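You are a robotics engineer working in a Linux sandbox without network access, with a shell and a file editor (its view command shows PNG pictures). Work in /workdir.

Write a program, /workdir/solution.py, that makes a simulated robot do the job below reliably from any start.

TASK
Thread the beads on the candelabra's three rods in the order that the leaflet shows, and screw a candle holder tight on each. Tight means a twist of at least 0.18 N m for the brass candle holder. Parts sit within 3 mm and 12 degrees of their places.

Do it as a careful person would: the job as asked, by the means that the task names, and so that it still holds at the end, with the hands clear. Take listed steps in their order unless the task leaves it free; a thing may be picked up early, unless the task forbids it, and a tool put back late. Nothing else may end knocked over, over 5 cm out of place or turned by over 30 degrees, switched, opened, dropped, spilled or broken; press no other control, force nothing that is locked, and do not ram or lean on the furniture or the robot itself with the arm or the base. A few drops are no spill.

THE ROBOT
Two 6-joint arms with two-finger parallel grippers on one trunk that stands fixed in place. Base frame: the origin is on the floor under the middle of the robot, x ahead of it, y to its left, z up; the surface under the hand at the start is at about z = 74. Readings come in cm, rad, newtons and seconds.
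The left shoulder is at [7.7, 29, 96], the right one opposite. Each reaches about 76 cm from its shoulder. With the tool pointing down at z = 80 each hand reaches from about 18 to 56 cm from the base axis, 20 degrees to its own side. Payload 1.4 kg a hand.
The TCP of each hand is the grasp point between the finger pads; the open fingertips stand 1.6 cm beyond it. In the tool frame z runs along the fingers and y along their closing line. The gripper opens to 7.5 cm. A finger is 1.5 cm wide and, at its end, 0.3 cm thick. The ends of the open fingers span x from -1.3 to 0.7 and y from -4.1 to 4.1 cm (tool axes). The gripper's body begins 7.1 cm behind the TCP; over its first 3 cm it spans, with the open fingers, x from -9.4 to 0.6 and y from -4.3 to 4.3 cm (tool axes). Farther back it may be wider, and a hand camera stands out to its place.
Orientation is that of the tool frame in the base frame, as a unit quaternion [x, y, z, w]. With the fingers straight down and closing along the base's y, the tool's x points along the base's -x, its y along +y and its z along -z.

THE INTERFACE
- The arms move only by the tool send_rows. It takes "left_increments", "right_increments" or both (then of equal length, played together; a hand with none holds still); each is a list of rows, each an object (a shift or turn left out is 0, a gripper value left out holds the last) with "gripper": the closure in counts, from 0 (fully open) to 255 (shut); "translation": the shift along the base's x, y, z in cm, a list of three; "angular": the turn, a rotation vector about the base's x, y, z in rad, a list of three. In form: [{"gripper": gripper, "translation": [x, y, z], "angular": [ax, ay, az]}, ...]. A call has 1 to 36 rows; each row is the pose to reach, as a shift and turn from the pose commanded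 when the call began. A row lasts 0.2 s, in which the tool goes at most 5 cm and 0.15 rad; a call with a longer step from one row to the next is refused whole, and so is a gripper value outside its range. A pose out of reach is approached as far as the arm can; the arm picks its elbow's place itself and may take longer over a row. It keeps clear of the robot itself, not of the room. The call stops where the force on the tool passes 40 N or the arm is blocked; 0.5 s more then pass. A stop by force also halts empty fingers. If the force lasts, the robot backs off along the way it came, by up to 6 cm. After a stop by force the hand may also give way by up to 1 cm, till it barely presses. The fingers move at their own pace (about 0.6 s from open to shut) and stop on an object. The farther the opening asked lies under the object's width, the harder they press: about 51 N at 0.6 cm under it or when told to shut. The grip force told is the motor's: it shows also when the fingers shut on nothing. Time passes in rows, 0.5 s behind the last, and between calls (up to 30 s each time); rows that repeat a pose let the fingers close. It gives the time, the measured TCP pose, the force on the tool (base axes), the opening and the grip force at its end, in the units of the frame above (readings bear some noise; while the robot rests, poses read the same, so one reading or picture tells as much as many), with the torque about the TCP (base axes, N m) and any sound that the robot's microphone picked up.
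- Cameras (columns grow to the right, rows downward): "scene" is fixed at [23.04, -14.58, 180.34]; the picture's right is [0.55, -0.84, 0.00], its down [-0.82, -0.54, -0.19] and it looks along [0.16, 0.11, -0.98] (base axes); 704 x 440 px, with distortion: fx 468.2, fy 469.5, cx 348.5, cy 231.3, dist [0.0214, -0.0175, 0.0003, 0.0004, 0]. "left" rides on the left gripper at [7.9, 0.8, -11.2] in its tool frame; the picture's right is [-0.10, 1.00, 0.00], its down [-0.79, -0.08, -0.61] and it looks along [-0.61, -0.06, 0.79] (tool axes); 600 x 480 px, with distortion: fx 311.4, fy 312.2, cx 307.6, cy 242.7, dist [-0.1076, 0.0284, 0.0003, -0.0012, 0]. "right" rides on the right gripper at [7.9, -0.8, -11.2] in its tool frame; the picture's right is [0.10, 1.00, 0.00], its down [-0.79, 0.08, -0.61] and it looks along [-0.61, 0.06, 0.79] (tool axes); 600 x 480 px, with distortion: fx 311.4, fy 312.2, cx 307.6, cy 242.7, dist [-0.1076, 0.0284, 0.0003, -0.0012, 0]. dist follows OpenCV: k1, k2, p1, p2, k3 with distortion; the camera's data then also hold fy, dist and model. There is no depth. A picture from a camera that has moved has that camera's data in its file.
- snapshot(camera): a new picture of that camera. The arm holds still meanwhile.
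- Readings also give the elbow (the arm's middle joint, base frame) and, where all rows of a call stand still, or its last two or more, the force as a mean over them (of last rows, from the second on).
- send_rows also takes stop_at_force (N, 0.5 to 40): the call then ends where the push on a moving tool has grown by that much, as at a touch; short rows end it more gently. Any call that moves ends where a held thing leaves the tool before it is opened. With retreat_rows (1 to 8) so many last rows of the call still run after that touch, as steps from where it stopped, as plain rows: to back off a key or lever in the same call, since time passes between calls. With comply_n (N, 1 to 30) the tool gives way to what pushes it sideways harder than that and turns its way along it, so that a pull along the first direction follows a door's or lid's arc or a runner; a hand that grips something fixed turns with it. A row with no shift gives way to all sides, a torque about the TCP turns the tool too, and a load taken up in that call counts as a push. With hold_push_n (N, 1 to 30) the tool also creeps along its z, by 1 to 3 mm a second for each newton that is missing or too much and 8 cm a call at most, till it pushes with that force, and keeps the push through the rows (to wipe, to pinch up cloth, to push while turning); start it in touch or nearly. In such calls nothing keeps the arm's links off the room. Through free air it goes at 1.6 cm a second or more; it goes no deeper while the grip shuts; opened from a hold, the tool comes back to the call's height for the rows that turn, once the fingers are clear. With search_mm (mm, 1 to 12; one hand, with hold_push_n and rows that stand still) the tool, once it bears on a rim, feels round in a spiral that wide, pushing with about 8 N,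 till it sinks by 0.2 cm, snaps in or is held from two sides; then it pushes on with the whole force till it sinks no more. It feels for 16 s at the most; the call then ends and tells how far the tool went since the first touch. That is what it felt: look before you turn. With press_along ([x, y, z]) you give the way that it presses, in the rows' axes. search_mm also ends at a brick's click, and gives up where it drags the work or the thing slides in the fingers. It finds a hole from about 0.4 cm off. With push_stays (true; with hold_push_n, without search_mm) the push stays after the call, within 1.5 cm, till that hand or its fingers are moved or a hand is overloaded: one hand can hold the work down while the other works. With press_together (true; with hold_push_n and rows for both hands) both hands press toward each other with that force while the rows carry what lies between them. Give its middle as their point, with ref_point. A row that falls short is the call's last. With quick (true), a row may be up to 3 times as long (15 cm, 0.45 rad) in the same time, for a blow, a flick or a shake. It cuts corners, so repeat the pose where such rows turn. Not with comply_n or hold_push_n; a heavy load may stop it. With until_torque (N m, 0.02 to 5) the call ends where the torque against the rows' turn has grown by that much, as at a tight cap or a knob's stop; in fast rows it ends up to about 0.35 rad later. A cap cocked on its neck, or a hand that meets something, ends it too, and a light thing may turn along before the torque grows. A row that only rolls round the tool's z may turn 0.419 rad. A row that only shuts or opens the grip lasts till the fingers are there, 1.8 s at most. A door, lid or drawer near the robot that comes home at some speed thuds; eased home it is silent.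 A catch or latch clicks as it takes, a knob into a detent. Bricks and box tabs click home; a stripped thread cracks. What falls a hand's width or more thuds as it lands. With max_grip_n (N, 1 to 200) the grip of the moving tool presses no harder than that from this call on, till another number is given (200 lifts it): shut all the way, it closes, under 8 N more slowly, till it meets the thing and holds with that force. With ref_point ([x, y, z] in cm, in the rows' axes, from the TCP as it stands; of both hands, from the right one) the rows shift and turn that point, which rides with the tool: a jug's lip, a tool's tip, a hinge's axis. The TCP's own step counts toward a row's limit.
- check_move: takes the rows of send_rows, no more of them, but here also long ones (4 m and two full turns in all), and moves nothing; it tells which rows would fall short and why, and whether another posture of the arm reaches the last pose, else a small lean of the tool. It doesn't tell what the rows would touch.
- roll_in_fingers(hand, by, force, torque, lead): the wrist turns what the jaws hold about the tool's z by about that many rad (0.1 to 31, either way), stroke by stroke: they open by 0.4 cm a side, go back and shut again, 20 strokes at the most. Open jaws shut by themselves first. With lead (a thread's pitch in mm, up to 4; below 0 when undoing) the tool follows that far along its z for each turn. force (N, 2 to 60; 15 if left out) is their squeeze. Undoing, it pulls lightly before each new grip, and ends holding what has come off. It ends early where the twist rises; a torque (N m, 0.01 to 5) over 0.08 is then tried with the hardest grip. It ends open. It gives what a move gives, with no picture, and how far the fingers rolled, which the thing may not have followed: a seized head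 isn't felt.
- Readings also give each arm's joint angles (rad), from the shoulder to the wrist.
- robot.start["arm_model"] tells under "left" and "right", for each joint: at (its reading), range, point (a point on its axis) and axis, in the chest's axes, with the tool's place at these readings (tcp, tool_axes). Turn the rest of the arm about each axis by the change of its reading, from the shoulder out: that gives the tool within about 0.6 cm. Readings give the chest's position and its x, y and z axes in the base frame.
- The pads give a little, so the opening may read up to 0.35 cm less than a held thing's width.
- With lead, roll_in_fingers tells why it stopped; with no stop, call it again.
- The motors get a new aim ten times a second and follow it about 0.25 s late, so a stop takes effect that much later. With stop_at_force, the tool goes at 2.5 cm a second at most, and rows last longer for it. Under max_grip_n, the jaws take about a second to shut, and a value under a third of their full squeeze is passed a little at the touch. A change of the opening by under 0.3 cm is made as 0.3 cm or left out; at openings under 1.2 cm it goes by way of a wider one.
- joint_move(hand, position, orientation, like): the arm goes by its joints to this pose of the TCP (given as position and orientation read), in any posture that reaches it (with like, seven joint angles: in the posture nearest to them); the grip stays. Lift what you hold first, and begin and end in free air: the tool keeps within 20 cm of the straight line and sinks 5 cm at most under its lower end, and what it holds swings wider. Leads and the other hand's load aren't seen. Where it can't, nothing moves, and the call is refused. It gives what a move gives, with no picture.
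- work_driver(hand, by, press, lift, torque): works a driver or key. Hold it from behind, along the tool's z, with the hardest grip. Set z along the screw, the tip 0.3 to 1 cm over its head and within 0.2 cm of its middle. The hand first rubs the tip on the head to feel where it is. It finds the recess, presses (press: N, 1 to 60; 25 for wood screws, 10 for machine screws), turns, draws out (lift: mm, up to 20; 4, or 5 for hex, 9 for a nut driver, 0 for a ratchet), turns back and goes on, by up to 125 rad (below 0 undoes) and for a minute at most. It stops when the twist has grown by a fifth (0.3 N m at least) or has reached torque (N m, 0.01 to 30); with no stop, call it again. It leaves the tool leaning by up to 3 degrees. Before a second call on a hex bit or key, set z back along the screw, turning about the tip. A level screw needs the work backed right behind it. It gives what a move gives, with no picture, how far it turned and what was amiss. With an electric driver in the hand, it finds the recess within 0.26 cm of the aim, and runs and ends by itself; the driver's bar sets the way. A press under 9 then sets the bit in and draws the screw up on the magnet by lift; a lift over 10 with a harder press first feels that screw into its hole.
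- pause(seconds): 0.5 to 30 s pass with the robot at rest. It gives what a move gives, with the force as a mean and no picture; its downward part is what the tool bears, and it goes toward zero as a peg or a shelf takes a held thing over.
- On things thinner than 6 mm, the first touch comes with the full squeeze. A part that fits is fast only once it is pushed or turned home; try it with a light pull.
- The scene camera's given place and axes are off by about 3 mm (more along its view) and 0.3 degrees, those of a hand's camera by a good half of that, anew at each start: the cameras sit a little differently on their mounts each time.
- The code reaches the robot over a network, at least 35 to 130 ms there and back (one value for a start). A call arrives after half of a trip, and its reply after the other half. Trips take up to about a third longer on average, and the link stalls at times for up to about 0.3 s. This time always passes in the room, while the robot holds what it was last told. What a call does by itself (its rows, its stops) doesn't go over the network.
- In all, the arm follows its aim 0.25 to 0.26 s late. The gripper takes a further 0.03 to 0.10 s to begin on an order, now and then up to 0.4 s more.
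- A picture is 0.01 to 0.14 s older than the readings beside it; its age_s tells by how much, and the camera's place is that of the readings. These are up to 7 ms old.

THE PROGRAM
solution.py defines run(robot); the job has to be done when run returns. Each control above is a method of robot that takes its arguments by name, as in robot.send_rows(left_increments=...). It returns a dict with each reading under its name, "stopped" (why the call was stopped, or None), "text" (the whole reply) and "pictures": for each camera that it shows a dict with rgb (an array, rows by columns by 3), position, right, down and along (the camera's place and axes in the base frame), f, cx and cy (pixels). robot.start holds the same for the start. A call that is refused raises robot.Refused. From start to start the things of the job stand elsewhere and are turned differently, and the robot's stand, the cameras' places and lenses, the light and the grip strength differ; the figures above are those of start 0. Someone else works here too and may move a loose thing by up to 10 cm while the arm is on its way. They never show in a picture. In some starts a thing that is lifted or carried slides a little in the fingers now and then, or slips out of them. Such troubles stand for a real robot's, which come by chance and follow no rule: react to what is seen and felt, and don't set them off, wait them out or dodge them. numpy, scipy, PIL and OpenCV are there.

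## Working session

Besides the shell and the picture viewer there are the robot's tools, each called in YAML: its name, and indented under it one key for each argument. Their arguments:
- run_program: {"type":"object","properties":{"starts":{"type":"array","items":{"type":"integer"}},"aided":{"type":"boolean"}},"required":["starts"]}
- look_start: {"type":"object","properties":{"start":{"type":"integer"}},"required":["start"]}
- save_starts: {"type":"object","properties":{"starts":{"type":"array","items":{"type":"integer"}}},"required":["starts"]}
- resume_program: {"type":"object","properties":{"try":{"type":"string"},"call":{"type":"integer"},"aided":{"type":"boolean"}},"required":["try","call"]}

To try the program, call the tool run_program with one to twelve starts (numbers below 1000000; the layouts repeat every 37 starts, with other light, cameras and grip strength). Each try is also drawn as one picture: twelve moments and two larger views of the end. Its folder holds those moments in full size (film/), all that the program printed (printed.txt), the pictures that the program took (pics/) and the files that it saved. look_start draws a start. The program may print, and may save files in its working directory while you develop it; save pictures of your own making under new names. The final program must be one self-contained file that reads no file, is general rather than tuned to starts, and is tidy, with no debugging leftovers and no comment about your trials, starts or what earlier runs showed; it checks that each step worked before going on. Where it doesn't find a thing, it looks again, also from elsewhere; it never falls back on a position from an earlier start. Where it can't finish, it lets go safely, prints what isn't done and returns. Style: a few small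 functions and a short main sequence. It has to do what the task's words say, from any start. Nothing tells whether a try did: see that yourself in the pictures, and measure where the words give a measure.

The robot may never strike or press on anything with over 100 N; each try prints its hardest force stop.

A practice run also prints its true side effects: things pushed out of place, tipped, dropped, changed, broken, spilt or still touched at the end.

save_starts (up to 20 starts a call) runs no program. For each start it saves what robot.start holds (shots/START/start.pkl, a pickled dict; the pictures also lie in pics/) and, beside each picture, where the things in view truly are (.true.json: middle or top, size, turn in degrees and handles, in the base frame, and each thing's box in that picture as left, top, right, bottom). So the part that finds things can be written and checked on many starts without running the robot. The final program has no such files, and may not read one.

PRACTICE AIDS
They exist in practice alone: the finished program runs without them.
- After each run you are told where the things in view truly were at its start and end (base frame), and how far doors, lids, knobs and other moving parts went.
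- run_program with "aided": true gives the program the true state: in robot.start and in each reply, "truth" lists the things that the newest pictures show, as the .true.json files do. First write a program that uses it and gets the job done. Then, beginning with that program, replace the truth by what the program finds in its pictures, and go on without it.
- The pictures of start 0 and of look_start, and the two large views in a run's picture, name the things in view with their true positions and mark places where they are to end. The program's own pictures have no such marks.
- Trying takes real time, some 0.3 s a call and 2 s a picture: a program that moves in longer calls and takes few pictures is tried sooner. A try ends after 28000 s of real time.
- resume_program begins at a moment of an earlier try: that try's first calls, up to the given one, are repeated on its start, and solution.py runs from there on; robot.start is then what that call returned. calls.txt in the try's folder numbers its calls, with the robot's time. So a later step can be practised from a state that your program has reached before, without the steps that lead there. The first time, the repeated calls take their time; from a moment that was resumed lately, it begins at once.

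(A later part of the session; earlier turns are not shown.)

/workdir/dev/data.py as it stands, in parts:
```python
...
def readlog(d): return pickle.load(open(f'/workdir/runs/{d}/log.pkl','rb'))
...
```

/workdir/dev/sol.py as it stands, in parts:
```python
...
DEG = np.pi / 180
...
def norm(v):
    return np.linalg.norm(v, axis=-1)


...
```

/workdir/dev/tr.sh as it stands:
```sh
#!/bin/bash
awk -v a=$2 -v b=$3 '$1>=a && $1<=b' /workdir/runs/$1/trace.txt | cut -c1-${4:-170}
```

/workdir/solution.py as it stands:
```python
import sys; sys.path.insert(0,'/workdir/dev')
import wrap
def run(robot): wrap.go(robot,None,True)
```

run_program:
  starts: [55,92,129,40,54,56,58,30,31,114,125]
  aided: true

```text
start 55: the program ran to its end; ended at 1192 s after 1119 calls; force stops 0; side effects: none; picture: runs/028_start55/film.png
truly, at the start (base frame, cm): candelabra base middle [61.1, -6.3, 83.5], turned -101.0 degrees; gold spacer bead middle [69.8, 3.4, 75.6], turned 20.0 degrees; large teal bead middle [51.9, -29.7, 76.6], turned 57.0 degrees; pink faceted bead middle [42.1, -20.6, 76.0], turned -33.0 degrees; large cream pearl middle [54.3, 31.9, 75.1], turned 115.0 degrees; purple barrel bead middle [47.0, -31.2, 76.4], turned 168.0 degrees; gold spacer bead middle [44.5, 5.8, 75.6], turned -79.0 degrees; purple barrel bead middle [60.1, -35.4, 76.4], turned 127.0 degrees; large cream pearl middle [52.7, 21.7, 76.1], turned -160.0 degrees; large teal bead middle [40.5, -31.6, 76.6], turned 81.0 degrees; large cream pearl middle [65.5, 11.1, 76.1], turned -125.0 degrees; pink faceted bead middle [68.1, -34.6, 74.9], turned -12.0 degrees; gold spacer bead middle [52.6, -37.3, 75.6], turned 84.0 degrees; gold spacer bead middle [47.9, -22.0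, 75.6], turned 48.0 degrees; large teal bead middle [57.6, 17.2, 76.6], turned -146.0 degrees; pink faceted bead middle [62.5, 31.0, 74.9], turned -37.0 degrees
truly, at the end (base frame, cm): candelabra base middle [60.9, -6.3, 83.5], turned -101.0 degrees; gold spacer bead middle [60.9, -6.4, 90.5], turned 34.0 degrees; large teal bead middle [59.5, -14.0, 79.9], turned 72.0 degrees; pink faceted bead middle [62.3, 1.4, 82.3], turned -10.0 degrees; large cream pearl middle [61.0, -6.4, 87.1], turned 157.0 degrees; purple barrel bead middle [59.5, -14.0, 86.6], turned -176.0 degrees; gold spacer bead middle [62.4, 1.3, 77.8], turned -102.0 degrees; purple barrel bead middle [60.9, -6.3, 79.7], turned 124.0 degrees; large cream pearl middle [62.4, 1.3, 84.2], turned 178.0 degrees; large teal bead middle [62.3, 1.4, 79.9], turned 148.0 degrees; large cream pearl middle [59.5, -13.9, 84.2], turned 160.0 degrees; pink faceted bead middle [59.5, -14.0, 82.3], turned 10.0 degrees; gold spacer bead middle [60.9, -6.3, 77.8], turned 115.0 degrees; gold spacer bead middle [59.4, -14.0, 77.8], turned 56.0 degrees; large teal bead middle [60.9, -6.3, 84.6], turned 37.0 degrees; pink faceted bead middle [60.9, -6.3, 89.0], turned -7.0 degrees
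191 a teal bead is not where it was seen
794 the fingers did not get round a gold spacer
987 the candelabra is not where it was seen
stacks [6, 8, 6] real 2915 cpu 76

start 92: the program ran to its end; ended at 1436 s after 1263 calls; force stops 0; side effects: none; picture: runs/028_start92/film.png
truly, at the start (base frame, cm): candelabra base middle [61.1, -6.3, 83.5], turned -101.0 degrees; gold spacer bead middle [69.8, 3.4, 75.6], turned 20.0 degrees; large teal bead middle [51.9, -29.7, 76.6], turned 57.0 degrees; pink faceted bead middle [42.1, -20.5, 76.0], turned -33.0 degrees; large cream pearl middle [54.3, 32.0, 75.1], turned 115.0 degrees; purple barrel bead middle [47.0, -31.2, 76.4], turned 168.0 degrees; gold spacer bead middle [44.5, 5.8, 75.6], turned -79.0 degrees; purple barrel bead middle [60.1, -35.3, 76.4], turned 127.0 degrees; large cream pearl middle [52.7, 21.7, 76.1], turned -160.0 degrees; large teal bead middle [40.5, -31.6, 76.6], turned 81.0 degrees; large cream pearl middle [65.5, 11.1, 76.1], turned -125.0 degrees; pink faceted bead middle [68.1, -34.5, 74.9], turned -12.0 degrees; gold spacer bead middle [52.6, -37.2, 75.6], turned 84.0 degrees; gold spacer bead middle [47.9, -22.0, 75.6], turned 48.0 degrees; large teal bead middle [57.6, 17.2, 76.6], turned -146.0 degrees; pink faceted bead middle [62.5, 31.0, 74.9], turned -37.0 degrees
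truly, at the end (base frame, cm): candelabra base middle [61.0, -6.2, 83.5], turned -99.0 degrees; gold spacer bead middle [61.0, -6.2, 90.5], turned 29.0 degrees; large teal bead middle [59.9, -13.9, 79.9], turned 65.0 degrees; pink faceted bead middle [62.2, 1.5, 82.3], turned -7.0 degrees; large cream pearl middle [59.9, -13.9, 84.2], turned 1.0 degrees; purple barrel bead middle [59.9, -14.0, 86.6], turned -174.0 degrees; gold spacer bead middle [62.2, 1.4, 77.8], turned -100.0 degrees; purple barrel bead middle [61.1, -6.3, 79.7], turned 147.0 degrees; large cream pearl middle [62.1, 1.5, 84.2], turned -175.0 degrees; large teal bead middle [61.0, -6.2, 84.5], turned 41.0 degrees; large cream pearl middle [61.0, -6.2, 87.1], turned -138.0 degrees; pink faceted bead middle [59.9, -13.9, 82.3], turned 19.0 degrees; gold spacer bead middle [61.0, -6.2, 77.8], turned 116.0 degrees; gold spacer bead middle [59.8, -13.9, 77.8], turned 58.0 degrees; large teal bead middle [62.2, 1.4, 79.9], turned -164.0 degrees; pink faceted bead middle [61.1, -6.3, 89.0], turned 4.0 degrees
805 the fingers did not get round a gold spacer
849 a gold spacer is not where it was seen
919 the fingers did not get round a gold spacer
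1136 the candelabra is not where it was seen
stacks [6, 8, 6] real 3226 cpu 79

start 129: the program ran to its end; ended at 1659 s after 1530 calls; force stops 0; side effects: none; picture: runs/028_start129/film.png
truly, at the start (base frame, cm): candelabra base middle [61.1, -6.3, 83.5], turned -101.0 degrees; gold spacer bead middle [69.8, 3.4, 75.6], turned 20.0 degrees; large teal bead middle [51.9, -29.7, 76.6], turned 57.0 degrees; pink faceted bead middle [42.1, -20.6, 76.0], turned -33.0 degrees; large cream pearl middle [54.3, 31.9, 75.1], turned 115.0 degrees; purple barrel bead middle [47.0, -31.2, 76.4], turned 168.0 degrees; gold spacer bead middle [44.5, 5.8, 75.6], turned -79.0 degrees; purple barrel bead middle [60.1, -35.4, 76.4], turned 127.0 degrees; large cream pearl middle [52.7, 21.7, 76.1], turned -160.0 degrees; large teal bead middle [40.5, -31.6, 76.6], turned 81.0 degrees; large cream pearl middle [65.5, 11.1, 76.1], turned -125.0 degrees; pink faceted bead middle [68.1, -34.6, 74.9], turned -12.0 degrees; gold spacer bead middle [52.6, -37.3, 75.6], turned 84.0 degrees; gold spacer bead middle [47.9, -22.0, 75.6], turned 48.0 degrees; large teal bead middle [57.6, 17.2, 76.6], turned -146.0 degrees; pink faceted bead middle [62.5, 31.0, 74.9], turned -37.0 degrees
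truly, at the end (base frame, cm): candelabra base middle [66.2, -6.7, 83.5], turned -51.0 degrees; gold spacer bead middle [66.3, -6.6, 90.5], turned 78.0 degrees; large teal bead middle [71.1, -12.8, 79.9], turned 125.0 degrees; pink faceted bead middle [61.4, -0.6, 82.3], turned 40.0 degrees; large cream pearl middle [71.1, -12.8, 84.2], turned 6.0 degrees; purple barrel bead middle [71.1, -12.8, 86.6], turned -130.0 degrees; gold spacer bead middle [61.4, -0.6, 77.8], turned -52.0 degrees; purple barrel bead middle [66.2, -6.7, 79.7], turned -173.0 degrees; large cream pearl middle [61.3, -0.6, 84.2], turned -120.0 degrees; large teal bead middle [66.2, -6.6, 84.5], turned 94.0 degrees; large cream pearl middle [66.2, -6.7, 87.1], turned -89.0 degrees; pink faceted bead middle [71.1, -12.8, 82.3], turned 53.0 degrees; gold spacer bead middle [66.2, -6.7, 77.8], turned 164.0 degrees; gold spacer bead middle [71.1, -12.8, 77.8], turned 105.0 degrees; large teal bead middle [61.4, -0.6, 79.9], turned -102.0 degrees; pink faceted bead middle [66.2, -6.7, 89.0], turned 42.0 degrees
738 found no pearl that can be taken
951 a candle holder has not caught the thread
983 the candelabra is not where it was seen
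1530 could not bring a candle holder to its rod
Stopped because could not bring a candle holder to its rod. Not done:
  candle holder on the right rod
  candle holder on the middle rod
stacks [6, 7, 5] real 3178 cpu 143

start 40: the program ran to its end; ended at 1003 s after 951 calls; force stops 0; side effects: none; picture: runs/028_start40/film.png
truly, at the start (base frame, cm): candelabra base middle [52.3, -3.6, 83.5], turned -84.0 degrees; gold spacer bead middle [60.8, -2.5, 75.6], turned -37.0 degrees; large teal bead middle [62.7, -21.1, 76.6], turned 34.0 degrees; pink faceted bead middle [65.9, -29.1, 75.3], turned 74.0 degrees; large cream pearl middle [38.4, 19.6, 76.2], turned -66.0 degrees; purple barrel bead middle [47.7, -26.7, 76.4], turned -24.0 degrees; gold spacer bead middle [49.7, 17.9, 75.6], turned 24.0 degrees; purple barrel bead middle [39.2, -26.1, 76.4], turned 109.0 degrees; large cream pearl middle [44.3, 34.1, 75.1], turned 54.0 degrees; large teal bead middle [55.0, -26.1, 76.6], turned 159.0 degrees; large cream pearl middle [55.0, 20.3, 76.1], turned -84.0 degrees; pink faceted bead middle [34.1, -25.5, 75.1], turned 15.0 degrees; gold spacer bead middle [41.0, -30.5, 75.6], turned -25.0 degrees; gold spacer bead middle [40.4, -34.6, 75.6], turned 146.0 degrees; large teal bead middle [43.3, -5.8, 76.6], turned 147.0 degrees; pink faceted bead middle [52.4, 33.4, 74.9], turned -57.0 degrees
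truly, at the end (base frame, cm): candelabra base middle [52.3, -3.7, 83.5], turned -84.0 degrees; gold spacer bead middle [52.3, -3.7, 90.5], turned -74.0 degrees; large teal bead middle [52.3, -3.7, 84.5], turned 49.0 degrees; pink faceted bead middle [52.3, -3.7, 89.0], turned 109.0 degrees; large cream pearl middle [53.0, -11.4, 84.2], turned -118.0 degrees; purple barrel bead middle [51.6, 4.1, 86.6], turned 11.0 degrees; gold spacer bead middle [51.5, 4.1, 77.8], turned 9.0 degrees; purple barrel bead middle [53.0, -11.4, 86.6], turned 125.0 degrees; large cream pearl middle [52.3, -3.7, 87.1], turned 67.0 degrees; large teal bead middle [53.0, -11.4, 79.9], turned 174.0 degrees; large cream pearl middle [51.5, 4.1, 84.2], turned -107.0 degrees; pink faceted bead middle [53.0, -11.4, 82.3], turned 29.0 degrees; gold spacer bead middle [53.1, -11.5, 77.8], turned 41.0 degrees; gold spacer bead middle [52.3, -3.7, 77.8], turned 125.0 degrees; large teal bead middle [51.5, 4.1, 79.9], turned 160.0 degrees; pink faceted bead middle [51.5, 4.1, 82.3], turned -27.0 degrees
778 a candle holder is not where it was seen
stacks [6, 8, 6] real 2321 cpu 72

start 54: the program ran to its end; ended at 965 s after 889 calls; force stops 0; side effects: none; picture: runs/028_start54/film.png
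truly, at the start (base frame, cm): candelabra base middle [39.6, -4.5, 83.5], turned -88.0 degrees; gold spacer bead middle [48.8, -3.5, 75.6], turned -98.0 degrees; large teal bead middle [47.9, -23.6, 76.6], turned -89.0 degrees; pink faceted bead middle [34.0, -33.8, 76.0], turned 174.0 degrees; large cream pearl middle [26.6, 26.6, 76.1], turned -53.0 degrees; purple barrel bead middle [43.6, -34.5, 76.4], turned -76.0 degrees; gold spacer bead middle [22.7, 4.1, 75.6], turned 141.0 degrees; purple barrel bead middle [24.0, -27.1, 76.4], turned 96.0 degrees; large cream pearl middle [22.0, 19.6, 76.1], turned -16.0 degrees; large teal bead middle [23.6, -34.5, 76.6], turned -163.0 degrees; large cream pearl middle [39.5, 13.4, 76.1], turned 150.0 degrees; pink faceted bead middle [48.0, -36.4, 76.0], turned 109.0 degrees; gold spacer bead middle [37.9, -33.3, 75.6], turned 77.0 degrees; gold spacer bead middle [52.1, -34.6, 74.5], turned 158.0 degrees; large teal bead middle [29.1, 5.7, 76.6], turned 109.0 degrees; pink faceted bead middle [47.6, 32.7, 74.9], turned 96.0 degrees
truly, at the end (base frame, cm): candelabra base middle [39.5, -4.6, 83.5], turned -88.0 degrees; gold spacer bead middle [39.7, -12.4, 77.8], turned -106.0 degrees; large teal bead middle [39.2, 3.2, 79.9], turned -44.0 degrees; pink faceted bead middle [39.8, -12.4, 82.3], turned -158.0 degrees; large cream pearl middle [39.5, -4.6, 87.1], turned -170.0 degrees; purple barrel bead middle [39.4, -4.6, 79.7], turned -21.0 degrees; gold spacer bead middle [39.1, 3.2, 77.8], turned -151.0 degrees; purple barrel bead middle [39.7, -12.3, 86.6], turned 68.0 degrees; large cream pearl middle [39.7, -12.3, 84.2], turned -85.0 degrees; large teal bead middle [39.4, -4.6, 84.5], turned 164.0 degrees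; large cream pearl middle [39.2, 3.2, 84.2], turned 150.0 degrees; pink faceted bead middle [39.2, 3.2, 82.3], turned 166.0 degrees; gold spacer bead middle [39.4, -4.5, 77.8], turned 115.0 degrees; gold spacer bead middle [39.5, -4.6, 90.5], turned -163.0 degrees; large teal bead middle [39.8, -12.3, 79.9], turned 43.0 degrees; pink faceted bead middle [39.5, -4.6, 89.0], turned 121.0 degrees
194 thud
stacks [6, 8, 6] real 2173 cpu 67

start 56: the program ran to its end; ended at 930 s after 880 calls; force stops 0; side effects: none; picture: runs/028_start56/film.png
truly, at the start (base frame, cm): candelabra base middle [53.6, -11.5, 83.5], turned -103.0 degrees; gold spacer bead middle [65.3, 0.6, 75.6], turned -76.0 degrees; large teal bead middle [33.1, -30.4, 76.6], turned -89.0 degrees; pink faceted bead middle [59.7, -41.5, 74.9], turned -109.0 degrees; large cream pearl middle [62.0, 19.7, 76.1], turned -84.0 degrees; purple barrel bead middle [52.0, -41.9, 76.4], turned -103.0 degrees; gold spacer bead middle [42.6, 4.1, 75.6], turned 62.0 degrees; purple barrel bead middle [31.6, -38.2, 76.4], turned -153.0 degrees; large cream pearl middle [57.9, 22.1, 76.2], turned 149.0 degrees; large teal bead middle [45.4, -30.7, 76.6], turned -29.0 degrees; large cream pearl middle [63.6, 10.3, 76.1], turned -103.0 degrees; pink faceted bead middle [52.0, -35.0, 76.0], turned -160.0 degrees; gold spacer bead middle [38.4, -39.7, 75.6], turned 169.0 degrees; gold spacer bead middle [39.5, -34.8, 75.6], turned -143.0 degrees; large teal bead middle [55.4, 8.7, 76.6], turned 137.0 degrees; pink faceted bead middle [67.4, 18.9, 76.0], turned -130.0 degrees
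truly, at the end (base frame, cm): candelabra base middle [53.3, -11.6, 83.5], turned -102.0 degrees; large teal bead middle [53.3, -11.6, 84.5], turned -135.0 degrees; pink faceted bead middle [51.7, -19.2, 82.3], turned -90.0 degrees; large cream pearl middle [51.7, -19.2, 84.2], turned -85.0 degrees; purple barrel bead middle [53.3, -11.6, 79.7], turned -73.0 degrees; gold spacer bead middle [55.0, -4.0, 77.8], turned 25.0 degrees; large cream pearl middle [53.4, -11.7, 82.0], turned 132.0 degrees; large teal bead middle [51.7, -19.3, 79.9], turned -17.0 degrees; large cream pearl middle [53.4, -11.6, 87.1], turned -116.0 degrees; pink faceted bead middle [54.9, -4.0, 82.3], turned -137.0 degrees; gold spacer bead middle [51.7, -19.2, 77.8], turned -168.0 degrees; gold spacer bead middle [53.3, -11.6, 77.8], turned -113.0 degrees; large teal bead middle [55.0, -4.0, 79.9], turned 127.0 degrees; pink faceted bead middle [53.4, -11.6, 89.0], turned -139.0 degrees; large cream pearl middle [55.0, -4.0, 84.2], turned -92.0 degrees; purple barrel bead middle [55.0, -4.0, 86.6], turned -109.0 degrees
stacks [6, 8, 6] real 2122 cpu 58

start 58: the program ran to its end; ended at 1320 s after 1233 calls; force stops 0; side effects: none; picture: runs/028_start58/film.png
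truly, at the start (base frame, cm): candelabra base middle [46.1, 3.2, 83.5], turned -96.0 degrees; gold spacer bead middle [54.5, 11.8, 75.6], turned -74.0 degrees; large teal bead middle [40.6, -15.9, 76.6], turned -156.0 degrees; pink faceted bead middle [28.8, -15.2, 76.0], turned -149.0 degrees; large cream pearl middle [37.2, 41.2, 75.2], turned 179.0 degrees; purple barrel bead middle [45.5, -23.7, 76.4], turned -14.0 degrees; gold spacer bead middle [49.0, 25.7, 75.6], turned -3.0 degrees; purple barrel bead middle [34.6, -14.6, 76.4], turned -179.0 degrees; large cream pearl middle [53.4, 40.6, 75.2], turned 52.0 degrees; large teal bead middle [27.2, -25.4, 76.6], turned -174.0 degrees; large cream pearl middle [60.6, 38.2, 75.1], turned 49.0 degrees; pink faceted bead middle [40.2, -24.0, 76.0], turned -144.0 degrees; gold spacer bead middle [55.6, -26.3, 74.5], turned 29.0 degrees; gold spacer bead middle [28.3, -20.4, 75.6], turned -157.0 degrees; large teal bead middle [43.1, 22.3, 76.6], turned 86.0 degrees; pink faceted bead middle [43.1, 27.5, 76.0], turned 166.0 degrees
truly, at the end (base frame, cm): candelabra base middle [45.7, 2.9, 83.5], turned -21.0 degrees; gold spacer bead middle [38.5, 5.8, 77.8], turned 0.0 degrees; large teal bead middle [53.1, 0.1, 79.9], turned -81.0 degrees; pink faceted bead middle [45.7, 2.9, 89.0], turned -33.0 degrees; large cream pearl middle [45.8, 2.9, 87.1], turned 92.0 degrees; purple barrel bead middle [53.0, 0.2, 86.6], turned 80.0 degrees; gold spacer bead middle [45.7, 2.9, 77.8], turned 49.0 degrees; purple barrel bead middle [45.7, 2.9, 79.7], turned -74.0 degrees; large cream pearl middle [53.0, 0.2, 84.2], turned -176.0 degrees; large teal bead middle [45.7, 3.0, 84.5], turned -154.0 degrees; large cream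 pearl middle [38.5, 5.7, 84.2], turned 100.0 degrees; pink faceted bead middle [53.0, 0.1, 82.3], turned -56.0 degrees; gold spacer bead middle [53.0, 0.1, 77.8], turned 134.0 degrees; gold spacer bead middle [45.7, 3.0, 90.5], turned -29.0 degrees; large teal bead middle [38.4, 5.7, 79.9], turned -178.0 degrees; pink faceted bead middle [38.5, 5.8, 82.3], turned -129.0 degrees
956 the candelabra is not where it was seen
985 the left arm stopped: left hand out of reach, approached as far as the arm can
1088 a candle holder has not caught the thread
1118 the candelabra is not where it was seen
stacks [6, 8, 6] real 3197 cpu 109

start 30: the program ran to its end; ended at 1105 s after 1018 calls; force stops 0; side effects: none; picture: runs/028_start30/film.png
truly, at the start (base frame, cm): candelabra base middle [50.6, 5.5, 83.5], turned -84.0 degrees; gold spacer bead middle [57.5, 11.2, 75.6], turned 101.0 degrees; large teal bead middle [35.3, -22.7, 76.6], turned -43.0 degrees; pink faceted bead middle [44.7, -11.9, 76.0], turned 14.0 degrees; large cream pearl middle [36.6, 37.2, 76.1], turned -84.0 degrees; purple barrel bead middle [62.7, -19.7, 76.4], turned 31.0 degrees; gold spacer bead middle [34.1, 21.4, 75.6], turned -131.0 degrees; purple barrel bead middle [61.9, -11.7, 76.4], turned -119.0 degrees; large cream pearl middle [48.5, 37.7, 76.1], turned 1.0 degrees; large teal bead middle [37.0, -14.1, 76.6], turned -121.0 degrees; large cream pearl middle [53.3, 29.4, 76.1], turned -84.0 degrees; pink faceted bead middle [42.3, -27.5, 76.0], turned -115.0 degrees; gold spacer bead middle [57.9, -15.4, 75.6], turned 153.0 degrees; gold spacer bead middle [51.6, -14.6, 75.6], turned -30.0 degrees; large teal bead middle [46.6, 23.7, 76.6], turned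 155.0 degrees; pink faceted bead middle [32.5, 29.9, 76.0], turned -83.0 degrees
truly, at the end (base frame, cm): candelabra base middle [50.6, 5.5, 83.5], turned -84.0 degrees; gold spacer bead middle [49.8, 13.2, 77.8], turned 79.0 degrees; large teal bead middle [50.6, 5.5, 84.5], turned 21.0 degrees; pink faceted bead middle [49.8, 13.3, 82.3], turned 43.0 degrees; large cream pearl middle [50.6, 5.5, 87.1], turned -94.0 degrees; purple barrel bead middle [49.8, 13.3, 86.6], turned 46.0 degrees; gold spacer bead middle [50.6, 5.5, 77.8], turned -93.0 degrees; purple barrel bead middle [51.4, -2.2, 86.6], turned -91.0 degrees; large cream pearl middle [50.6, 5.6, 82.0], turned -38.0 degrees; large teal bead middle [51.4, -2.2, 79.9], turned -142.0 degrees; large cream pearl middle [49.8, 13.2, 84.2], turned -100.0 degrees; pink faceted bead middle [51.4, -2.2, 82.3], turned -93.0 degrees; gold spacer bead middle [50.6, 5.5, 90.5], turned 175.0 degrees; gold spacer bead middle [51.3, -2.2, 77.8], turned -22.0 degrees; large teal bead middle [49.9, 13.2, 79.9], turned 141.0 degrees; pink faceted bead middle [50.6, 5.5, 89.0], turned -180.0 degrees
799 a candle holder has not caught the thread
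stacks [6, 8, 6] real 2771 cpu 73

start 31: the program ran to its end; ended at 1179 s after 1030 calls; force stops 0; side effects: none; picture: runs/028_start31/film.png
truly, at the start (base frame, cm): candelabra base middle [53.1, -4.3, 83.5], turned -89.0 degrees; gold spacer bead middle [62.0, 13.9, 75.6], turned 66.0 degrees; large teal bead middle [50.9, -24.5, 76.6], turned -65.0 degrees; pink faceted bead middle [47.7, -36.5, 76.0], turned -19.0 degrees; large cream pearl middle [51.7, 33.1, 75.2], turned -172.0 degrees; purple barrel bead middle [61.8, -21.5, 76.4], turned 163.0 degrees; gold spacer bead middle [51.2, 19.1, 75.6], turned -89.0 degrees; purple barrel bead middle [40.7, -23.5, 76.4], turned -2.0 degrees; large cream pearl middle [35.9, 22.7, 76.2], turned 40.0 degrees; large teal bead middle [37.2, -31.0, 76.6], turned 14.0 degrees; large cream pearl middle [63.8, 23.2, 75.1], turned -58.0 degrees; pink faceted bead middle [47.6, -30.1, 76.0], turned -131.0 degrees; gold spacer bead middle [33.1, -25.1, 74.5], turned -120.0 degrees; gold spacer bead middle [56.5, -24.3, 75.6], turned -163.0 degrees; large teal bead middle [42.2, 9.7, 76.6], turned -118.0 degrees; pink faceted bead middle [45.6, 33.5, 74.9], turned 49.0 degrees
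truly, at the end (base frame, cm): candelabra base middle [53.1, -4.3, 83.5], turned -89.0 degrees; gold spacer bead middle [53.0, -4.3, 90.5], turned 44.0 degrees; large teal bead middle [53.2, -12.2, 79.9], turned -63.0 degrees; pink faceted bead middle [53.2, -12.1, 82.3], turned 3.0 degrees; large cream pearl middle [53.0, -4.3, 87.1], turned 47.0 degrees; purple barrel bead middle [53.0, 3.4, 86.6], turned -165.0 degrees; gold spacer bead middle [52.9, 3.5, 77.8], turned -105.0 degrees; purple barrel bead middle [53.2, -12.2, 86.6], turned 14.0 degrees; large cream pearl middle [53.0, 3.5, 84.2], turned 72.0 degrees; large teal bead middle [53.0, -4.3, 84.5], turned 99.0 degrees; large cream pearl middle [53.2, -12.1, 84.2], turned -74.0 degrees; pink faceted bead middle [53.1, -4.3, 89.0], turned -101.0 degrees; gold spacer bead middle [53.2, -12.2, 77.8], turned -108.0 degrees; gold spacer bead middle [53.1, -4.4, 77.8], turned -141.0 degrees; large teal bead middle [52.9, 3.5, 79.9], turned -130.0 degrees; pink faceted bead middle [52.9, 3.5, 82.3], turned 55.0 degrees
967 a candle holder is not where it was seen
stacks [6, 8, 6] real 2522 cpu 88

start 114: the program ran to its end; ended at 1242 s after 1093 calls; force stops 0; side effects: none; picture: runs/028_start114/film.png
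truly, at the start (base frame, cm): candelabra base middle [52.3, -3.6, 83.5], turned -84.0 degrees; gold spacer bead middle [60.8, -2.5, 75.6], turned -37.0 degrees; large teal bead middle [62.7, -21.1, 76.6], turned 34.0 degrees; pink faceted bead middle [65.9, -29.1, 75.3], turned 74.0 degrees; large cream pearl middle [38.4, 19.6, 76.2], turned -66.0 degrees; purple barrel bead middle [47.7, -26.7, 76.4], turned -24.0 degrees; gold spacer bead middle [49.7, 17.9, 75.6], turned 24.0 degrees; purple barrel bead middle [39.2, -26.1, 76.4], turned 109.0 degrees; large cream pearl middle [44.3, 34.1, 75.1], turned 54.0 degrees; large teal bead middle [55.0, -26.1, 76.6], turned 159.0 degrees; large cream pearl middle [55.0, 20.3, 76.1], turned -84.0 degrees; pink faceted bead middle [34.1, -25.5, 75.1], turned 15.0 degrees; gold spacer bead middle [41.0, -30.5, 75.6], turned -25.0 degrees; gold spacer bead middle [40.4, -34.6, 75.6], turned 146.0 degrees; large teal bead middle [43.3, -5.8, 76.6], turned 147.0 degrees; pink faceted bead middle [52.4, 33.4, 74.9], turned -57.0 degrees
truly, at the end (base frame, cm): candelabra base middle [52.2, -3.5, 83.5], turned -85.0 degrees; gold spacer bead middle [51.6, 4.2, 77.8], turned -16.0 degrees; large teal bead middle [52.2, -3.5, 84.5], turned 49.0 degrees; pink faceted bead middle [52.2, -3.5, 89.0], turned 122.0 degrees; large cream pearl middle [52.9, -11.3, 84.2], turned -127.0 degrees; purple barrel bead middle [51.6, 4.2, 86.6], turned -10.0 degrees; gold spacer bead middle [52.3, -3.5, 90.5], turned 4.0 degrees; purple barrel bead middle [53.0, -11.3, 86.6], turned 124.0 degrees; large cream pearl middle [52.2, -3.5, 87.1], turned 46.0 degrees; large teal bead middle [52.9, -11.3, 79.9], turned 172.0 degrees; large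 cream pearl middle [51.6, 4.2, 84.2], turned -119.0 degrees; pink faceted bead middle [52.9, -11.4, 82.3], turned 19.0 degrees; gold spacer bead middle [52.2, -3.5, 77.8], turned 124.0 degrees; large teal bead middle [51.6, 4.3, 79.9], turned 161.0 degrees; pink faceted bead middle [51.6, 4.3, 82.3], turned -105.0 degrees; large cream pearl middle [52.2, -3.5, 82.0], turned 21.0 degrees
307 a pink bead is not where it was seen
891 the candelabra is not where it was seen
stacks [6, 8, 6] real 2765 cpu 85

start 125: the program ran to its end; ended at 1406 s after 1281 calls; force stops 0; side effects: none; picture: runs/028_start125/film.png
truly, at the start (base frame, cm): candelabra base middle [50.1, 18.5, 83.5], turned -77.0 degrees; gold spacer bead middle [57.1, 28.4, 75.6], turned -29.0 degrees; large teal bead middle [41.1, -2.8, 76.6], turned 90.0 degrees; pink faceted bead middle [45.7, -11.3, 76.0], turned -33.0 degrees; large cream pearl middle [49.5, 55.5, 75.1], turned -90.0 degrees; purple barrel bead middle [30.4, -3.0, 75.3], turned -179.0 degrees; gold spacer bead middle [29.1, 29.7, 75.6], turned 153.0 degrees; purple barrel bead middle [57.3, -1.7, 76.4], turned -177.0 degrees; large cream pearl middle [31.4, 42.6, 76.2], turned 52.0 degrees; large teal bead middle [62.3, -1.0, 76.6], turned -98.0 degrees; large cream pearl middle [54.8, 48.2, 75.1], turned 69.0 degrees; pink faceted bead middle [50.1, 1.3, 76.0], turned 116.0 degrees; gold spacer bead middle [53.3, -9.0, 75.6], turned -37.0 degrees; large teal bead middle [36.4, 31.1, 76.6], turned 64.0 degrees; pink faceted bead middle [27.0, 50.2, 75.3], turned -127.0 degrees; large cream pearl middle [38.3, -9.4, 76.2], turned -22.0 degrees
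truly, at the end (base frame, cm): candelabra base middle [50.0, 18.0, 83.5], turned -15.0 degrees; gold spacer bead middle [42.6, 20.2, 77.8], turned 40.0 degrees; large teal bead middle [42.5, 20.2, 79.9], turned -167.0 degrees; pink faceted bead middle [57.5, 16.0, 82.3], turned 73.0 degrees; large cream pearl middle [50.0, 18.1, 87.1], turned -134.0 degrees; purple barrel bead middle [50.1, 18.1, 79.7], turned -73.0 degrees; gold spacer bead middle [50.0, 18.1, 77.8], turned 131.0 degrees; purple barrel bead middle [57.5, 16.0, 86.6], turned -102.0 degrees; large cream pearl middle [50.1, 18.1, 82.0], turned 68.0 degrees; large teal bead middle [50.0, 18.1, 84.5], turned -27.0 degrees; large cream pearl middle [57.6, 16.0, 84.2], turned 101.0 degrees; pink faceted bead middle [42.5, 20.1, 82.3], turned -153.0 degrees; gold spacer bead middle [57.5, 15.9, 77.8], turned 64.0 degrees; gold spacer bead middle [50.0, 18.1, 90.5], turned -129.0 degrees; large teal bead middle [57.6, 16.0, 79.9], turned 133.0 degrees; pink faceted bead middle [50.0, 18.1, 89.0], turned -166.0 degrees
792 the fingers did not get round a gold spacer
1022 a candle holder has not caught the thread
1100 the candelabra is not where it was seen
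1198 a candle holder has not caught the thread
stacks [6, 8, 6] real 3151 cpu 117
```

```bash
cd /workdir/dev; cp sol_026.py ../solution.py; for d in ../runs/028_*; do echo "== $d"; grep -E "pull|TROUBLE.*(candel|candle)" $d/trace.txt | cut -c1-110; done; ./tr.sh 028_start129 945 985 120 | grep -v "cand\*"
```

```text
== ../runs/028_start114
 805     pull [ 0.05 -0.08  0.2 ] asked [ 0.86 -0.71  2.15] [-5.5, 1.1, -6.1]
 854     pull [ 0.12 -0.14  0.1 ] asked [1.17 0.27 2.16] [-9.0, -5.5, -6.3]
 891     !! TROUBLE the candelabra is not where it was seen
 972     !! TROUBLE the candelabra is not where it was seen
1075     pull [-0.   -0.12  0.22] asked [ 0.67 -0.78  2.8 ] [0.9, 0.4, -2.1]
== ../runs/028_start125
 890     pull [ 0.06 -0.08  0.19] asked [ 0.94 -0.21  1.41] [0.6, -0.6, -0.4]
 941     pull [0.02 0.01 0.2 ] asked [ 0.92 -0.56  1.9 ] [-7.2, 1.3, -3.3]
1020     pull [ 0.61 -0.44  0.67] asked [ 0.83 -0.41  1.68] [-0.5, 0.4, -2.4]
1022     !! TROUBLE a candle holder has not caught the thread
1065     pull [ 0.46 -0.31  0.9 ] asked [ 0.75 -0.42  1.62] [8.4, -0.8, 1.4]
1067     !! TROUBLE a candle holder has not caught the thread
1100     !! TROUBLE the candelabra is not where it was seen
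1196     pull [ 0.55 -0.46  0.9 ] asked [ 0.81 -0.5   2.03] [-0.3, -0.5, -2.1]
1198     !! TROUBLE a candle holder has not caught the thread
1258     pull [ 0.03 -0.01  0.26] asked [ 0.68 -0.48  1.66] [3.1, -0.7, -1.6]
== ../runs/028_start129
 949     pull [ 0.53 -0.42  1.  ] asked [ 1.14 -0.72  3.51] [2.4, -0.6, -2.5]
 951     !! TROUBLE a candle holder has not caught the thread
 983     !! TROUBLE the candelabra is not where it was seen
1077     pull [ 0.12 -0.01  0.34] asked [1.44 0.75 3.9 ] [1.5, 0.5, -3.5]
1530   !! TROUBLE could not bring a candle holder to its rod
== ../runs/028_start30
 720     pull [ 0.03 -0.18  0.17] asked [ 0.92 -0.53  1.75] [-1.5, 0.4, -5.7]
 797     pull [0.83 0.2  0.86] asked [1.09 0.43 2.3 ] [0.7, -0.9, -1.9]
 799     !! TROUBLE a candle holder has not caught the thread
 842     pull [0.11 0.   0.14] asked [1.04 0.46 2.17] [0.2, -1.5, -3.5]
 897     pull [ 0.36 -0.28  0.97] asked [ 0.77 -0.66  2.09] [0.4, -0.4, -1.0]
 899     !! TROUBLE a candle holder has not caught the thread
 944     pull [ 0.37 -0.54  1.45] asked [ 0.58 -0.67  2.08] [3.5, -0.4, -0.5]
 946     !! TROUBLE a candle holder has not caught the thread
 995     pull [ 0.01 -0.11  0.19] asked [ 0.45 -0.66  2.01] [1.0, -0.1, -3.2]
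== ../runs/028_start31
 834     pull [-0.   -0.16  0.18] asked [ 0.92 -0.75  2.37] [0.7, -0.9, -3.4]
 882     pull [ 0.11 -0.17  0.24] asked [1.16 0.25 2.11] [-1.8, -1.7, -3.6]
 967     !! TROUBLE a candle holder is not where it was seen
1011     pull [ 0.11 -0.09  0.22] asked [1.04 0.34 2.38] [-3.2, -1.9, -6.3]
== ../runs/028_start40
 778     !! TROUBLE a candle holder is not where it was seen
 818     pull [ 0.05 -0.07  0.2 ] asked [ 0.88 -0.72  2.2 ] [-2.6, 0.6, -3.4]
 866     pull [ 0.13 -0.13  0.16] asked [1.16 0.27 2.14] [1.8, 1.3, -2.3]
 928     pull [ 0.08 -0.02  0.22] asked [1.05 0.35 2.44] [8.2, 7.2, -1.5]
== ../runs/028_start54
 777     pull [ 0.06 -0.01  0.09] asked [ 0.6  -0.59  1.33] [-1.8, 1.3, -5.0]
 822     pull [ 0.08 -0.09  0.11] asked [0.94 0.38 1.27] [0.0, 0.5, -2.8]
 867     pull [-0.03 -0.13  0.18] asked [ 0.63 -0.93  2.16] [0.6, -0.5, -3.3]
== ../runs/028_start55
 901     pull [ 0.08 -0.15  0.28] asked [ 1.24 -0.73  3.61] [-4.3, 1.2, -3.8]
 949     pull [ 0.11 -0.1   0.32] asked [1.18 0.13 2.68] [4.1, 1.8, -2.0]
 987     !! TROUBLE the candelabra is not where it was seen
1098     pull [ 0.1  -0.06  0.37] asked [1.24 0.41 3.33] [5.5, 3.0, -1.7]
== ../runs/028_start56
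 722     pull [ 0.13 -0.14  0.26] asked [1.15 0.4  2.55] [1.9, 1.3, -1.7]
 773     pull [ 0.04 -0.03  0.13] asked [0.96 0.12 1.63] [1.9, 0.6, -2.6]
 856     pull [ 0.08 -0.11  0.23] asked [1.11 0.23 2.26] [1.1, -0.7, -5.0]
== ../runs/028_start58
 851     pull [ 0.04 -0.05  0.07] asked [ 0.88 -0.54  1.61] [11.6, -3.3, -0.6]
 896     pull [ 0.09 -0.04  0.14] asked [0.94 0.41 1.71] [-1.8, -1.9, -6.3]
 956     !! TROUBLE the candelabra is not where it was seen
1086     pull [ 0.38 -0.5   0.76] asked [ 0.67 -0.67  1.84] [2.0, -1.4, -0.5]
1088     !! TROUBLE a candle holder has not caught the thread
1118     !! TROUBLE the candelabra is not where it was seen
1212     pull [-0.04 -0.17  0.06] asked [ 0.55 -0.68  1.83] [-9.5, 3.1, -7.1]
== ../runs/028_start92
1054     pull [ 0.08 -0.1   0.26] asked [ 1.25 -0.74  3.63] [-16.5, 6.7, -6.7]
1101     pull [0.05 0.   0.33] asked [1.19 0.14 2.67] [4.3, 1.0, -4.8]
1136     !! TROUBLE the candelabra is not where it was seen
1241     pull [0.07 0.01 0.31] asked [1.23 0.39 3.3 ] [-7.7, -5.5, -4.5]
 946     feel_down 0.35 of 0.48, off [0.05 0.02] F [0.2, -0.4, 5.2]
 947     fit stand 0.74 [0.74 0.73] [61.31 -6.03 76.76] moved [ 0.06  0.01 -0.11] turn 0.1
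 949     pull [ 0.53 -0.42  1.  ] asked [ 1.14 -0.72  3.51] [2.4, -0.6, -2.5]
 951     !! TROUBLE a candle holder has not caught the thread
 951   recover cand 0
 952   advance cand 0
 952    put_down l .
 958     feel_down -0.04 of -0.10, off [-0.01 -0.06] F [0.9, -0.2, -0.4]
 960     inspect cand@[61.34 19.88 77.13]/0
 968     stock [1, 0, 0, 0, 0, 3] stand [61.31 -6.03 76.76] -11.1 teal@[ 75.17 -11.99  75.6 ]/90
 968   done t=996 real=2030 stand [61.31 -6.03 76.76] -11.1
 968   advance cand 0
 968    pick l cand@[61.3  19.85 77.1 ]/0 h-7/l52 1.00
 970     fit cand 0.70 [0.7  0.71] [61.56 20.03 76.94] moved [ 0.25  0.18 -0.16] turn 0.3
 972     fit cand 0.84  [61.51 19.96 76.89] moved [-0.05 -0.07 -0.04] turn 1.5
 975     fit cand 0.86  [61.41 19.98 76.94] moved [-0.1   0.02  0.05] turn 0.2
 979     grip 2.48
 981    start_holder l 0 h-22/l54 0.52
 983     fit stand 0.00 [0.21 0.2 ] [61.31 -6.03 77.1 ] moved [0. 0. 0.] turn 0.0
 983     !! TROUBLE the candelabra is not where it was seen
 983   recover cand 0
 983    survey
```

```bash
cd /workdir/dev; cat > t28.py <<'EOF'
from data import *
for d in sorted(glob.glob('/workdir/runs/%s_*'%sys.argv[1])):
    run=os.path.basename(d); L=readlog(run); last=None
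    for e in L:
        for t in e['r'].get('truth') or []:
            if 'candelabra' in t['name']:
                s=np.r_[t['middle'],[v for k,v in t.items() if 'turn' in k][0]]
                if last is not None and (norm(s[:3]-last[1][:3])>.5 or abs(s[3]-last[1][3])>3): print(run,last[0],e['n'],last[1],s)
                last=e['n'],s
EOF
python3 t28.py 028; ./tr.sh 028_start114 872 893 120; ./tr.sh 028_start55 970 988 120;  ./tr.sh 028_start92 1130 1137 120; ./tr.sh 028_start58 950 957 120
```

```text
 873     fit cand 0.82  [37.35 13.17 76.89] moved [ 0.04  0.08 -0.21] turn 0.3
 875     fit cand 0.73 [0.73 0.73] [37.39 13.38 76.9 ] moved [0.04 0.21 0.  ] turn 0.9
 877     fit cand 0.74 [0.74 0.74] [37.34 13.35 76.9 ] moved [-0.05 -0.02  0.  ] turn 1.1
 878     grip 2.49
 880     fit cand* 0.79 [0.79 0.79] [0.76 0.04 1.46] moved [ 0.2   0.04 -0.09] turn 0.6
 880    start_holder r 1 h75/l44 1.57
 882     fit cand* 0.79 [0.79 0.78] [0.8  0.03 1.51] moved [0.04 0.03 0.05] turn 0.9
 882     fit stand 0.73 [0.73 0.73] [52.28 -3.38 77.19] moved [0.01 0.05 0.09] turn 0.7
 884     fit cand* 0.89  [0.73 0.04 1.63] moved [-0.07  0.04  0.12] turn 1.2
 884     fit stand 0.55 [0.55 0.55] [52.17 -3.38 77.29] moved [-0.11  0.    0.11] turn 0.2
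 889     fit cand* 0.85  [0.71 0.04 1.67] moved [-0.02  0.04  0.04] turn 0.7
 889     fit stand 0.56 [0.56 0.56] [52.17 -3.44 77.38] moved [ 0.   -0.06  0.08] turn 0.2
 891     fit cand* 0.83  [0.67 0.03 1.74] moved [-0.03  0.03  0.07] turn 0.7
 891     fit stand 0.00 [0.52 0.53] [52.17 -3.44 77.38] moved [0. 0. 0.] turn 0.0
 891     !! TROUBLE the candelabra is not where it was seen
 891   recover cand 1
 892    survey
 970  done t=1008 real=2366 stand [60.93 -6.24 77.08] -9.9
 970   advance cand 1
 970    pick r cand@[ 51.76 -10.7   77.1 ]/0 h29/l52 1.00
 972     fit cand 0.76 [0.76 0.76] [ 51.84 -10.57  77.06] moved [ 0.08  0.13 -0.04] turn 0.5
 974     fit cand 0.86  [ 51.73 -10.56  77.03] moved [-0.11  0.01 -0.03] turn 1.3
 978     fit cand 0.83  [ 51.73 -10.63  77.03] moved [-0.01 -0.07  0.  ] turn 0.4
 981     grip 2.51
 983     fit cand* 0.86  [0.67 0.03 1.36] moved [-0.02  0.03 -0.13] turn 0.6
 983    start_holder r 1 h59/l53 1.31
 985     fit cand* 0.83  [0.66 0.03 1.36] moved [-0.01  0.03  0.01] turn 0.4
 985     fit stand 0.76 [0.76 0.76] [60.79 -6.41 77.2 ] moved [-0.14 -0.18  0.1 ] turn 0.9
 987     fit cand* 0.87  [0.64 0.02 1.39] moved [-0.01  0.02  0.02] turn 0.7
 987     fit stand 0.00 [0.51 0.49] [60.79 -6.41 77.2 ] moved [0. 0. 0.] turn 0.0
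 987     !! TROUBLE the candelabra is not where it was seen
 987   recover cand 1
 988    survey
1130     grip 2.51
1132     fit cand* 0.80  [0.69 0.03 1.32] moved [-0.01  0.03 -0.13] turn 0.4
1132    start_holder r 1 h59/l53 1.31
1134     fit cand* 0.83  [0.65 0.02 1.38] moved [-0.04  0.02  0.06] turn 0.8
1134     fit stand 0.73 [0.73 0.73] [61.   -6.17 77.12] moved [-0.01  0.1   0.02] turn 0.3
1136     fit cand* 0.87  [0.65 0.03 1.37] moved [-0.    0.03 -0.01] turn 0.7
1136     fit stand 0.00 [0.54 0.53] [61.   -6.17 77.12] moved [0. 0. 0.] turn 0.0
1136     !! TROUBLE the candelabra is not where it was seen
1136   recover cand 1
1137    survey
 955     feel_down 0.48 of 0.48, off [-0.03  0.07] F [1.6, 0.3, 3.3]
 956     fit cand* 0.90  [0.84 0.03 1.61] moved [-0.01  0.03  0.06] turn 0.8
 956     fit stand 0.00 [0.52 0.54] [46.24  3.27 77.13] moved [0. 0. 0.] turn 0.0
 956     !! TROUBLE the candelabra is not where it was seen
 956   recover cand 1
 957    surveyTraceback (most recent call last):
  File "/workdir/dev/t28.py", line 7, in <module>
    s=np.r_[t['middle'],[v for k,v in t.items() if 'turn' in k][0]]
            ~^^^^^^^^^^
KeyError: 'middle'
```

```bash
cd /workdir/dev; python3 - <<'EOF'
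from data import *
L=readlog('028_start129'); print([t for t in L[947]['r']['truth'] if 'candelabra' in t['name']])
EOF
sed -i "s/t\['middle'\]/[v for k,v in t.items() if 'middle' in k][0]/" t28.py; python3 t28.py 028; cat ../runs/02[45]_*/trace.txt | awk '$2=="fit"&&$3=="stand"{print $4}' | sort -n | head -30 | tr '\n' ' '; ./tr.sh 028_start125 1060 1100 120 | grep -v "fit cand";  ./tr.sh 028_start58 957 990 150 | grep -v "fit cand"
```

```text
[{'name': 'candelabra base', 'centre': [61.2, -6.3, 83.5], 'size': [23.0, 8.4, 16.7], 'yaw': -101.0, 'tilt': 0, 'foot_top_z': [75.1, 91.8]}]
0.00 0.59 0.62 0.63 0.63 0.64 0.66 0.66 0.66 0.66 0.66 0.66 0.66 0.66 0.66 0.66 0.66 0.66 0.66 0.66 0.67 0.67 0.67 0.67 0.67 0.67 0.67 0.67 0.67 0.67 1062     feel_down 0.49 of 0.48, off [0.14 0.05] F [5.6, -2.0, 2.0]
1063     fit stand 0.70 [0.7 0.7] [49.92 18.69 77.45] moved [-0.03 -0.13 -0.01] turn 0.0
1065     pull [ 0.46 -0.31  0.9 ] asked [ 0.75 -0.42  1.62] [8.4, -0.8, 1.4]
1067     !! TROUBLE a candle holder has not caught the thread
1067   recover cand 1
1068   advance cand 1
1068    put_down l .
1074     feel_down 0.11 of -0.10, off [-0.02  0.08] F [-1.3, 1.0, 1.6]
1076     inspect cand@[40.8   0.9  77.01]/0
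1084     stock [0, 0, 0, 0, 0, 1] stand [49.92 18.69 77.45] 13.7
1084   done t=1147 real=2496 stand [49.92 18.69 77.45] 13.7
1084   advance cand 1
1084    pick l cand@[40.63  0.82 77.1 ]/0 h-37/l52 1.00
1096     grip 2.51
1098    start_holder l 1 h29/l52 1.57
1100     fit stand 0.00 [0.14 0.3 ] [49.92 18.69 77.1 ] moved [0. 0. 0.] turn 0.0
1100     !! TROUBLE the candelabra is not where it was seen
1100   recover cand 1
1100    survey
 957    survey
 985     !! TROUBLE the left arm stopped: left hand out of reach, approached as far as the arm can
 985   recover cand 1
 985    surveyTraceback (most recent call last):
  File "/workdir/dev/t28.py", line 7, in <module>
    s=np.r_[[v for k,v in t.items() if 'middle' in k][0],[v for k,v in t.items() if 'turn' in k][0]]
            ~~~~~~~~~~~~~~~~~~~~~~~~~~~~~~~~~~~~~~~~~^^^
IndexError: list index out of range
```

```bash
cd /workdir/dev; sed -i "s/s=np.r_.*/s=np.r_[t['centre'],t['yaw'],t['tilt']]/" t28.py; python3 t28.py 028; python3 - <<'EOF'
from data import *
np.set_printoptions(precision=2)
for run,a,b in (('028_start129',946,958),('028_start125',1062,1074),('028_start58',1083,1094)):
    L=readlog(run); print(run)
    for e in L[a:b]:
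        r=e['r']
        if 'left_position' in r:
            R=Rotation.from_quat(r['left_orientation']).as_matrix(); print(e['n'],len(list(e['kw'].values())[0]),r['left_position'],'h%.0f'%(np.arctan2(-R[0,1],R[1,1])/DEG),r['left_ft_force'],r['left_wrist_torque'],r.get('heard') or '')
EOF
```

```text
028_start125 1065 1066 [ 50.1  18.6  83.5 -77.    0. ] [ 50.2  18.   83.5 -15.    0. ]
028_start129 949 950 [  61.1   -6.2   83.5 -101.     0. ] [ 66.3  -6.7  83.5 -52.    0. ]
028_start58 1086 1087 [ 46.    2.9  83.5 -95.    0. ] [ 45.8   2.9  83.5 -21.    0. ]
028_start129
947 14 [62.34, 2.31, 91.41] h-59 [-7.0, 2.1, 2.2] [0.03, -0.01, 0.06] 
948 3 [62.88, 1.89, 92.4] h-59 [2.4, -0.6, -2.5] [0.11, 0.09, 0.05] 
949 1 [62.3, 2.16, 91.4] h-59 [-0.2, -0.1, 1.7] [-0.12, 0.14, -0.09] 
950 8 [61.11, -0.18, 91.39] h-4 [0.0, -0.5, 0.2] [0.08, 0.01, -0.53] 
951 5 [60.87, -0.37, 92.92] h-4 [-4.8, 4.2, -3.0] [-0.07, -0.07, -0.02] 
952 11 [58.65, 19.96, 80.9] h-7 [4.6, -1.3, -2.4] [0.02, 0.13, 0.04] 
954 4 [60.8, 19.9, 79.1] h-8 [-1.2, -0.2, 2.6] [0.01, 0.11, 0.04] 
955 1 [60.77, 19.9, 78.92] h-7 [-2.7, -0.2, 0.1] [0.01, -0.01, 0.04] 
956 1 [60.7, 20.05, 78.4] h-7 [-0.5, 0.8, 1.2] [0.04, 0.06, 0.08] 
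957 1 [60.78, 19.83, 78.16] h-7 [0.9, -0.2, -0.4] [0.01, 0.08, -0.05] 
028_start125
1063 17 [50.12, 18.66, 96.51] h-69 [-1.8, -0.3, 2.4] [0.03, 0.04, 0.07] 
1064 2 [50.56, 18.35, 97.5] h-69 [8.4, -0.8, 1.4] [0.04, 0.04, 0.01] 
1065 1 [49.93, 18.51, 96.6] h-69 [-2.7, -0.1, -1.9] [-0.02, -0.06, -0.06] 
1066 10 [49.58, 17.34, 96.64] h4 [-5.1, 2.6, -4.1] [-0.26, -0.21, -0.4] 
1067 7 [49.34, 17.25, 99.43] h4 [-1.1, 0.7, -2.9] [-0.05, -0.09, -0.01] 
1068 13 [38.86, 0.38, 83.96] h-38 [3.0, -4.5, -1.6] [0.11, 0.08, 0.04] 
1070 4 [39.48, -0.81, 81.19] h-39 [-2.8, 3.2, -0.5] [0.0, -0.01, -0.07] 
1071 1 [39.74, -0.72, 81.01] h-39 [0.0, 0.1, -0.2] [0.02, 0.03, -0.01] 
1072 1 [39.84, -0.93, 80.85] h-39 [2.8, -3.0, -0.8] [0.02, 0.09, -0.04] 
1073 1 [39.73, -0.6, 80.47] h-39 [-1.3, 1.0, 1.6] [0.02, -0.01, 0.04] 
028_start58
1084 20 [46.03, 4.33, 95.21] h-79 [-6.5, 0.9, -0.8] [-0.03, -0.08, 0.07] 
1085 2 [46.47, 3.84, 95.88] h-80 [2.0, -1.4, -0.5] [0.01, 0.06, -0.01] 
1086 1 [46.03, 4.51, 95.22] h-79 [6.3, -2.3, 2.0] [0.03, 0.06, 0.06] 
1087 12 [45.91, 4.47, 94.26] h9 [-7.2, 6.2, -5.5] [-0.05, -0.02, -0.45] 
1088 7 [45.44, 4.67, 97.65] h8 [4.8, -6.1, 1.7] [0.04, 0.07, 0.06] 
1089 12 [49.71, 20.81, 81.4] h-20 [4.9, -1.8, -0.9] [0.03, 0.15, 0.09] 
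1091 4 [50.84, 20.49, 78.15] h-20 [-2.4, -0.4, 0.1] [0.05, 0.1, 0.03] 
1092 1 [51.39, 20.37, 77.92] h-20 [-0.3, 0.2, -0.6] [0.05, 0.08, -0.04] 
1093 1 [51.31, 20.39, 77.73] h-20 [1.4, -0.5, 0.0] [0.05, 0.04, 0.0] 
```

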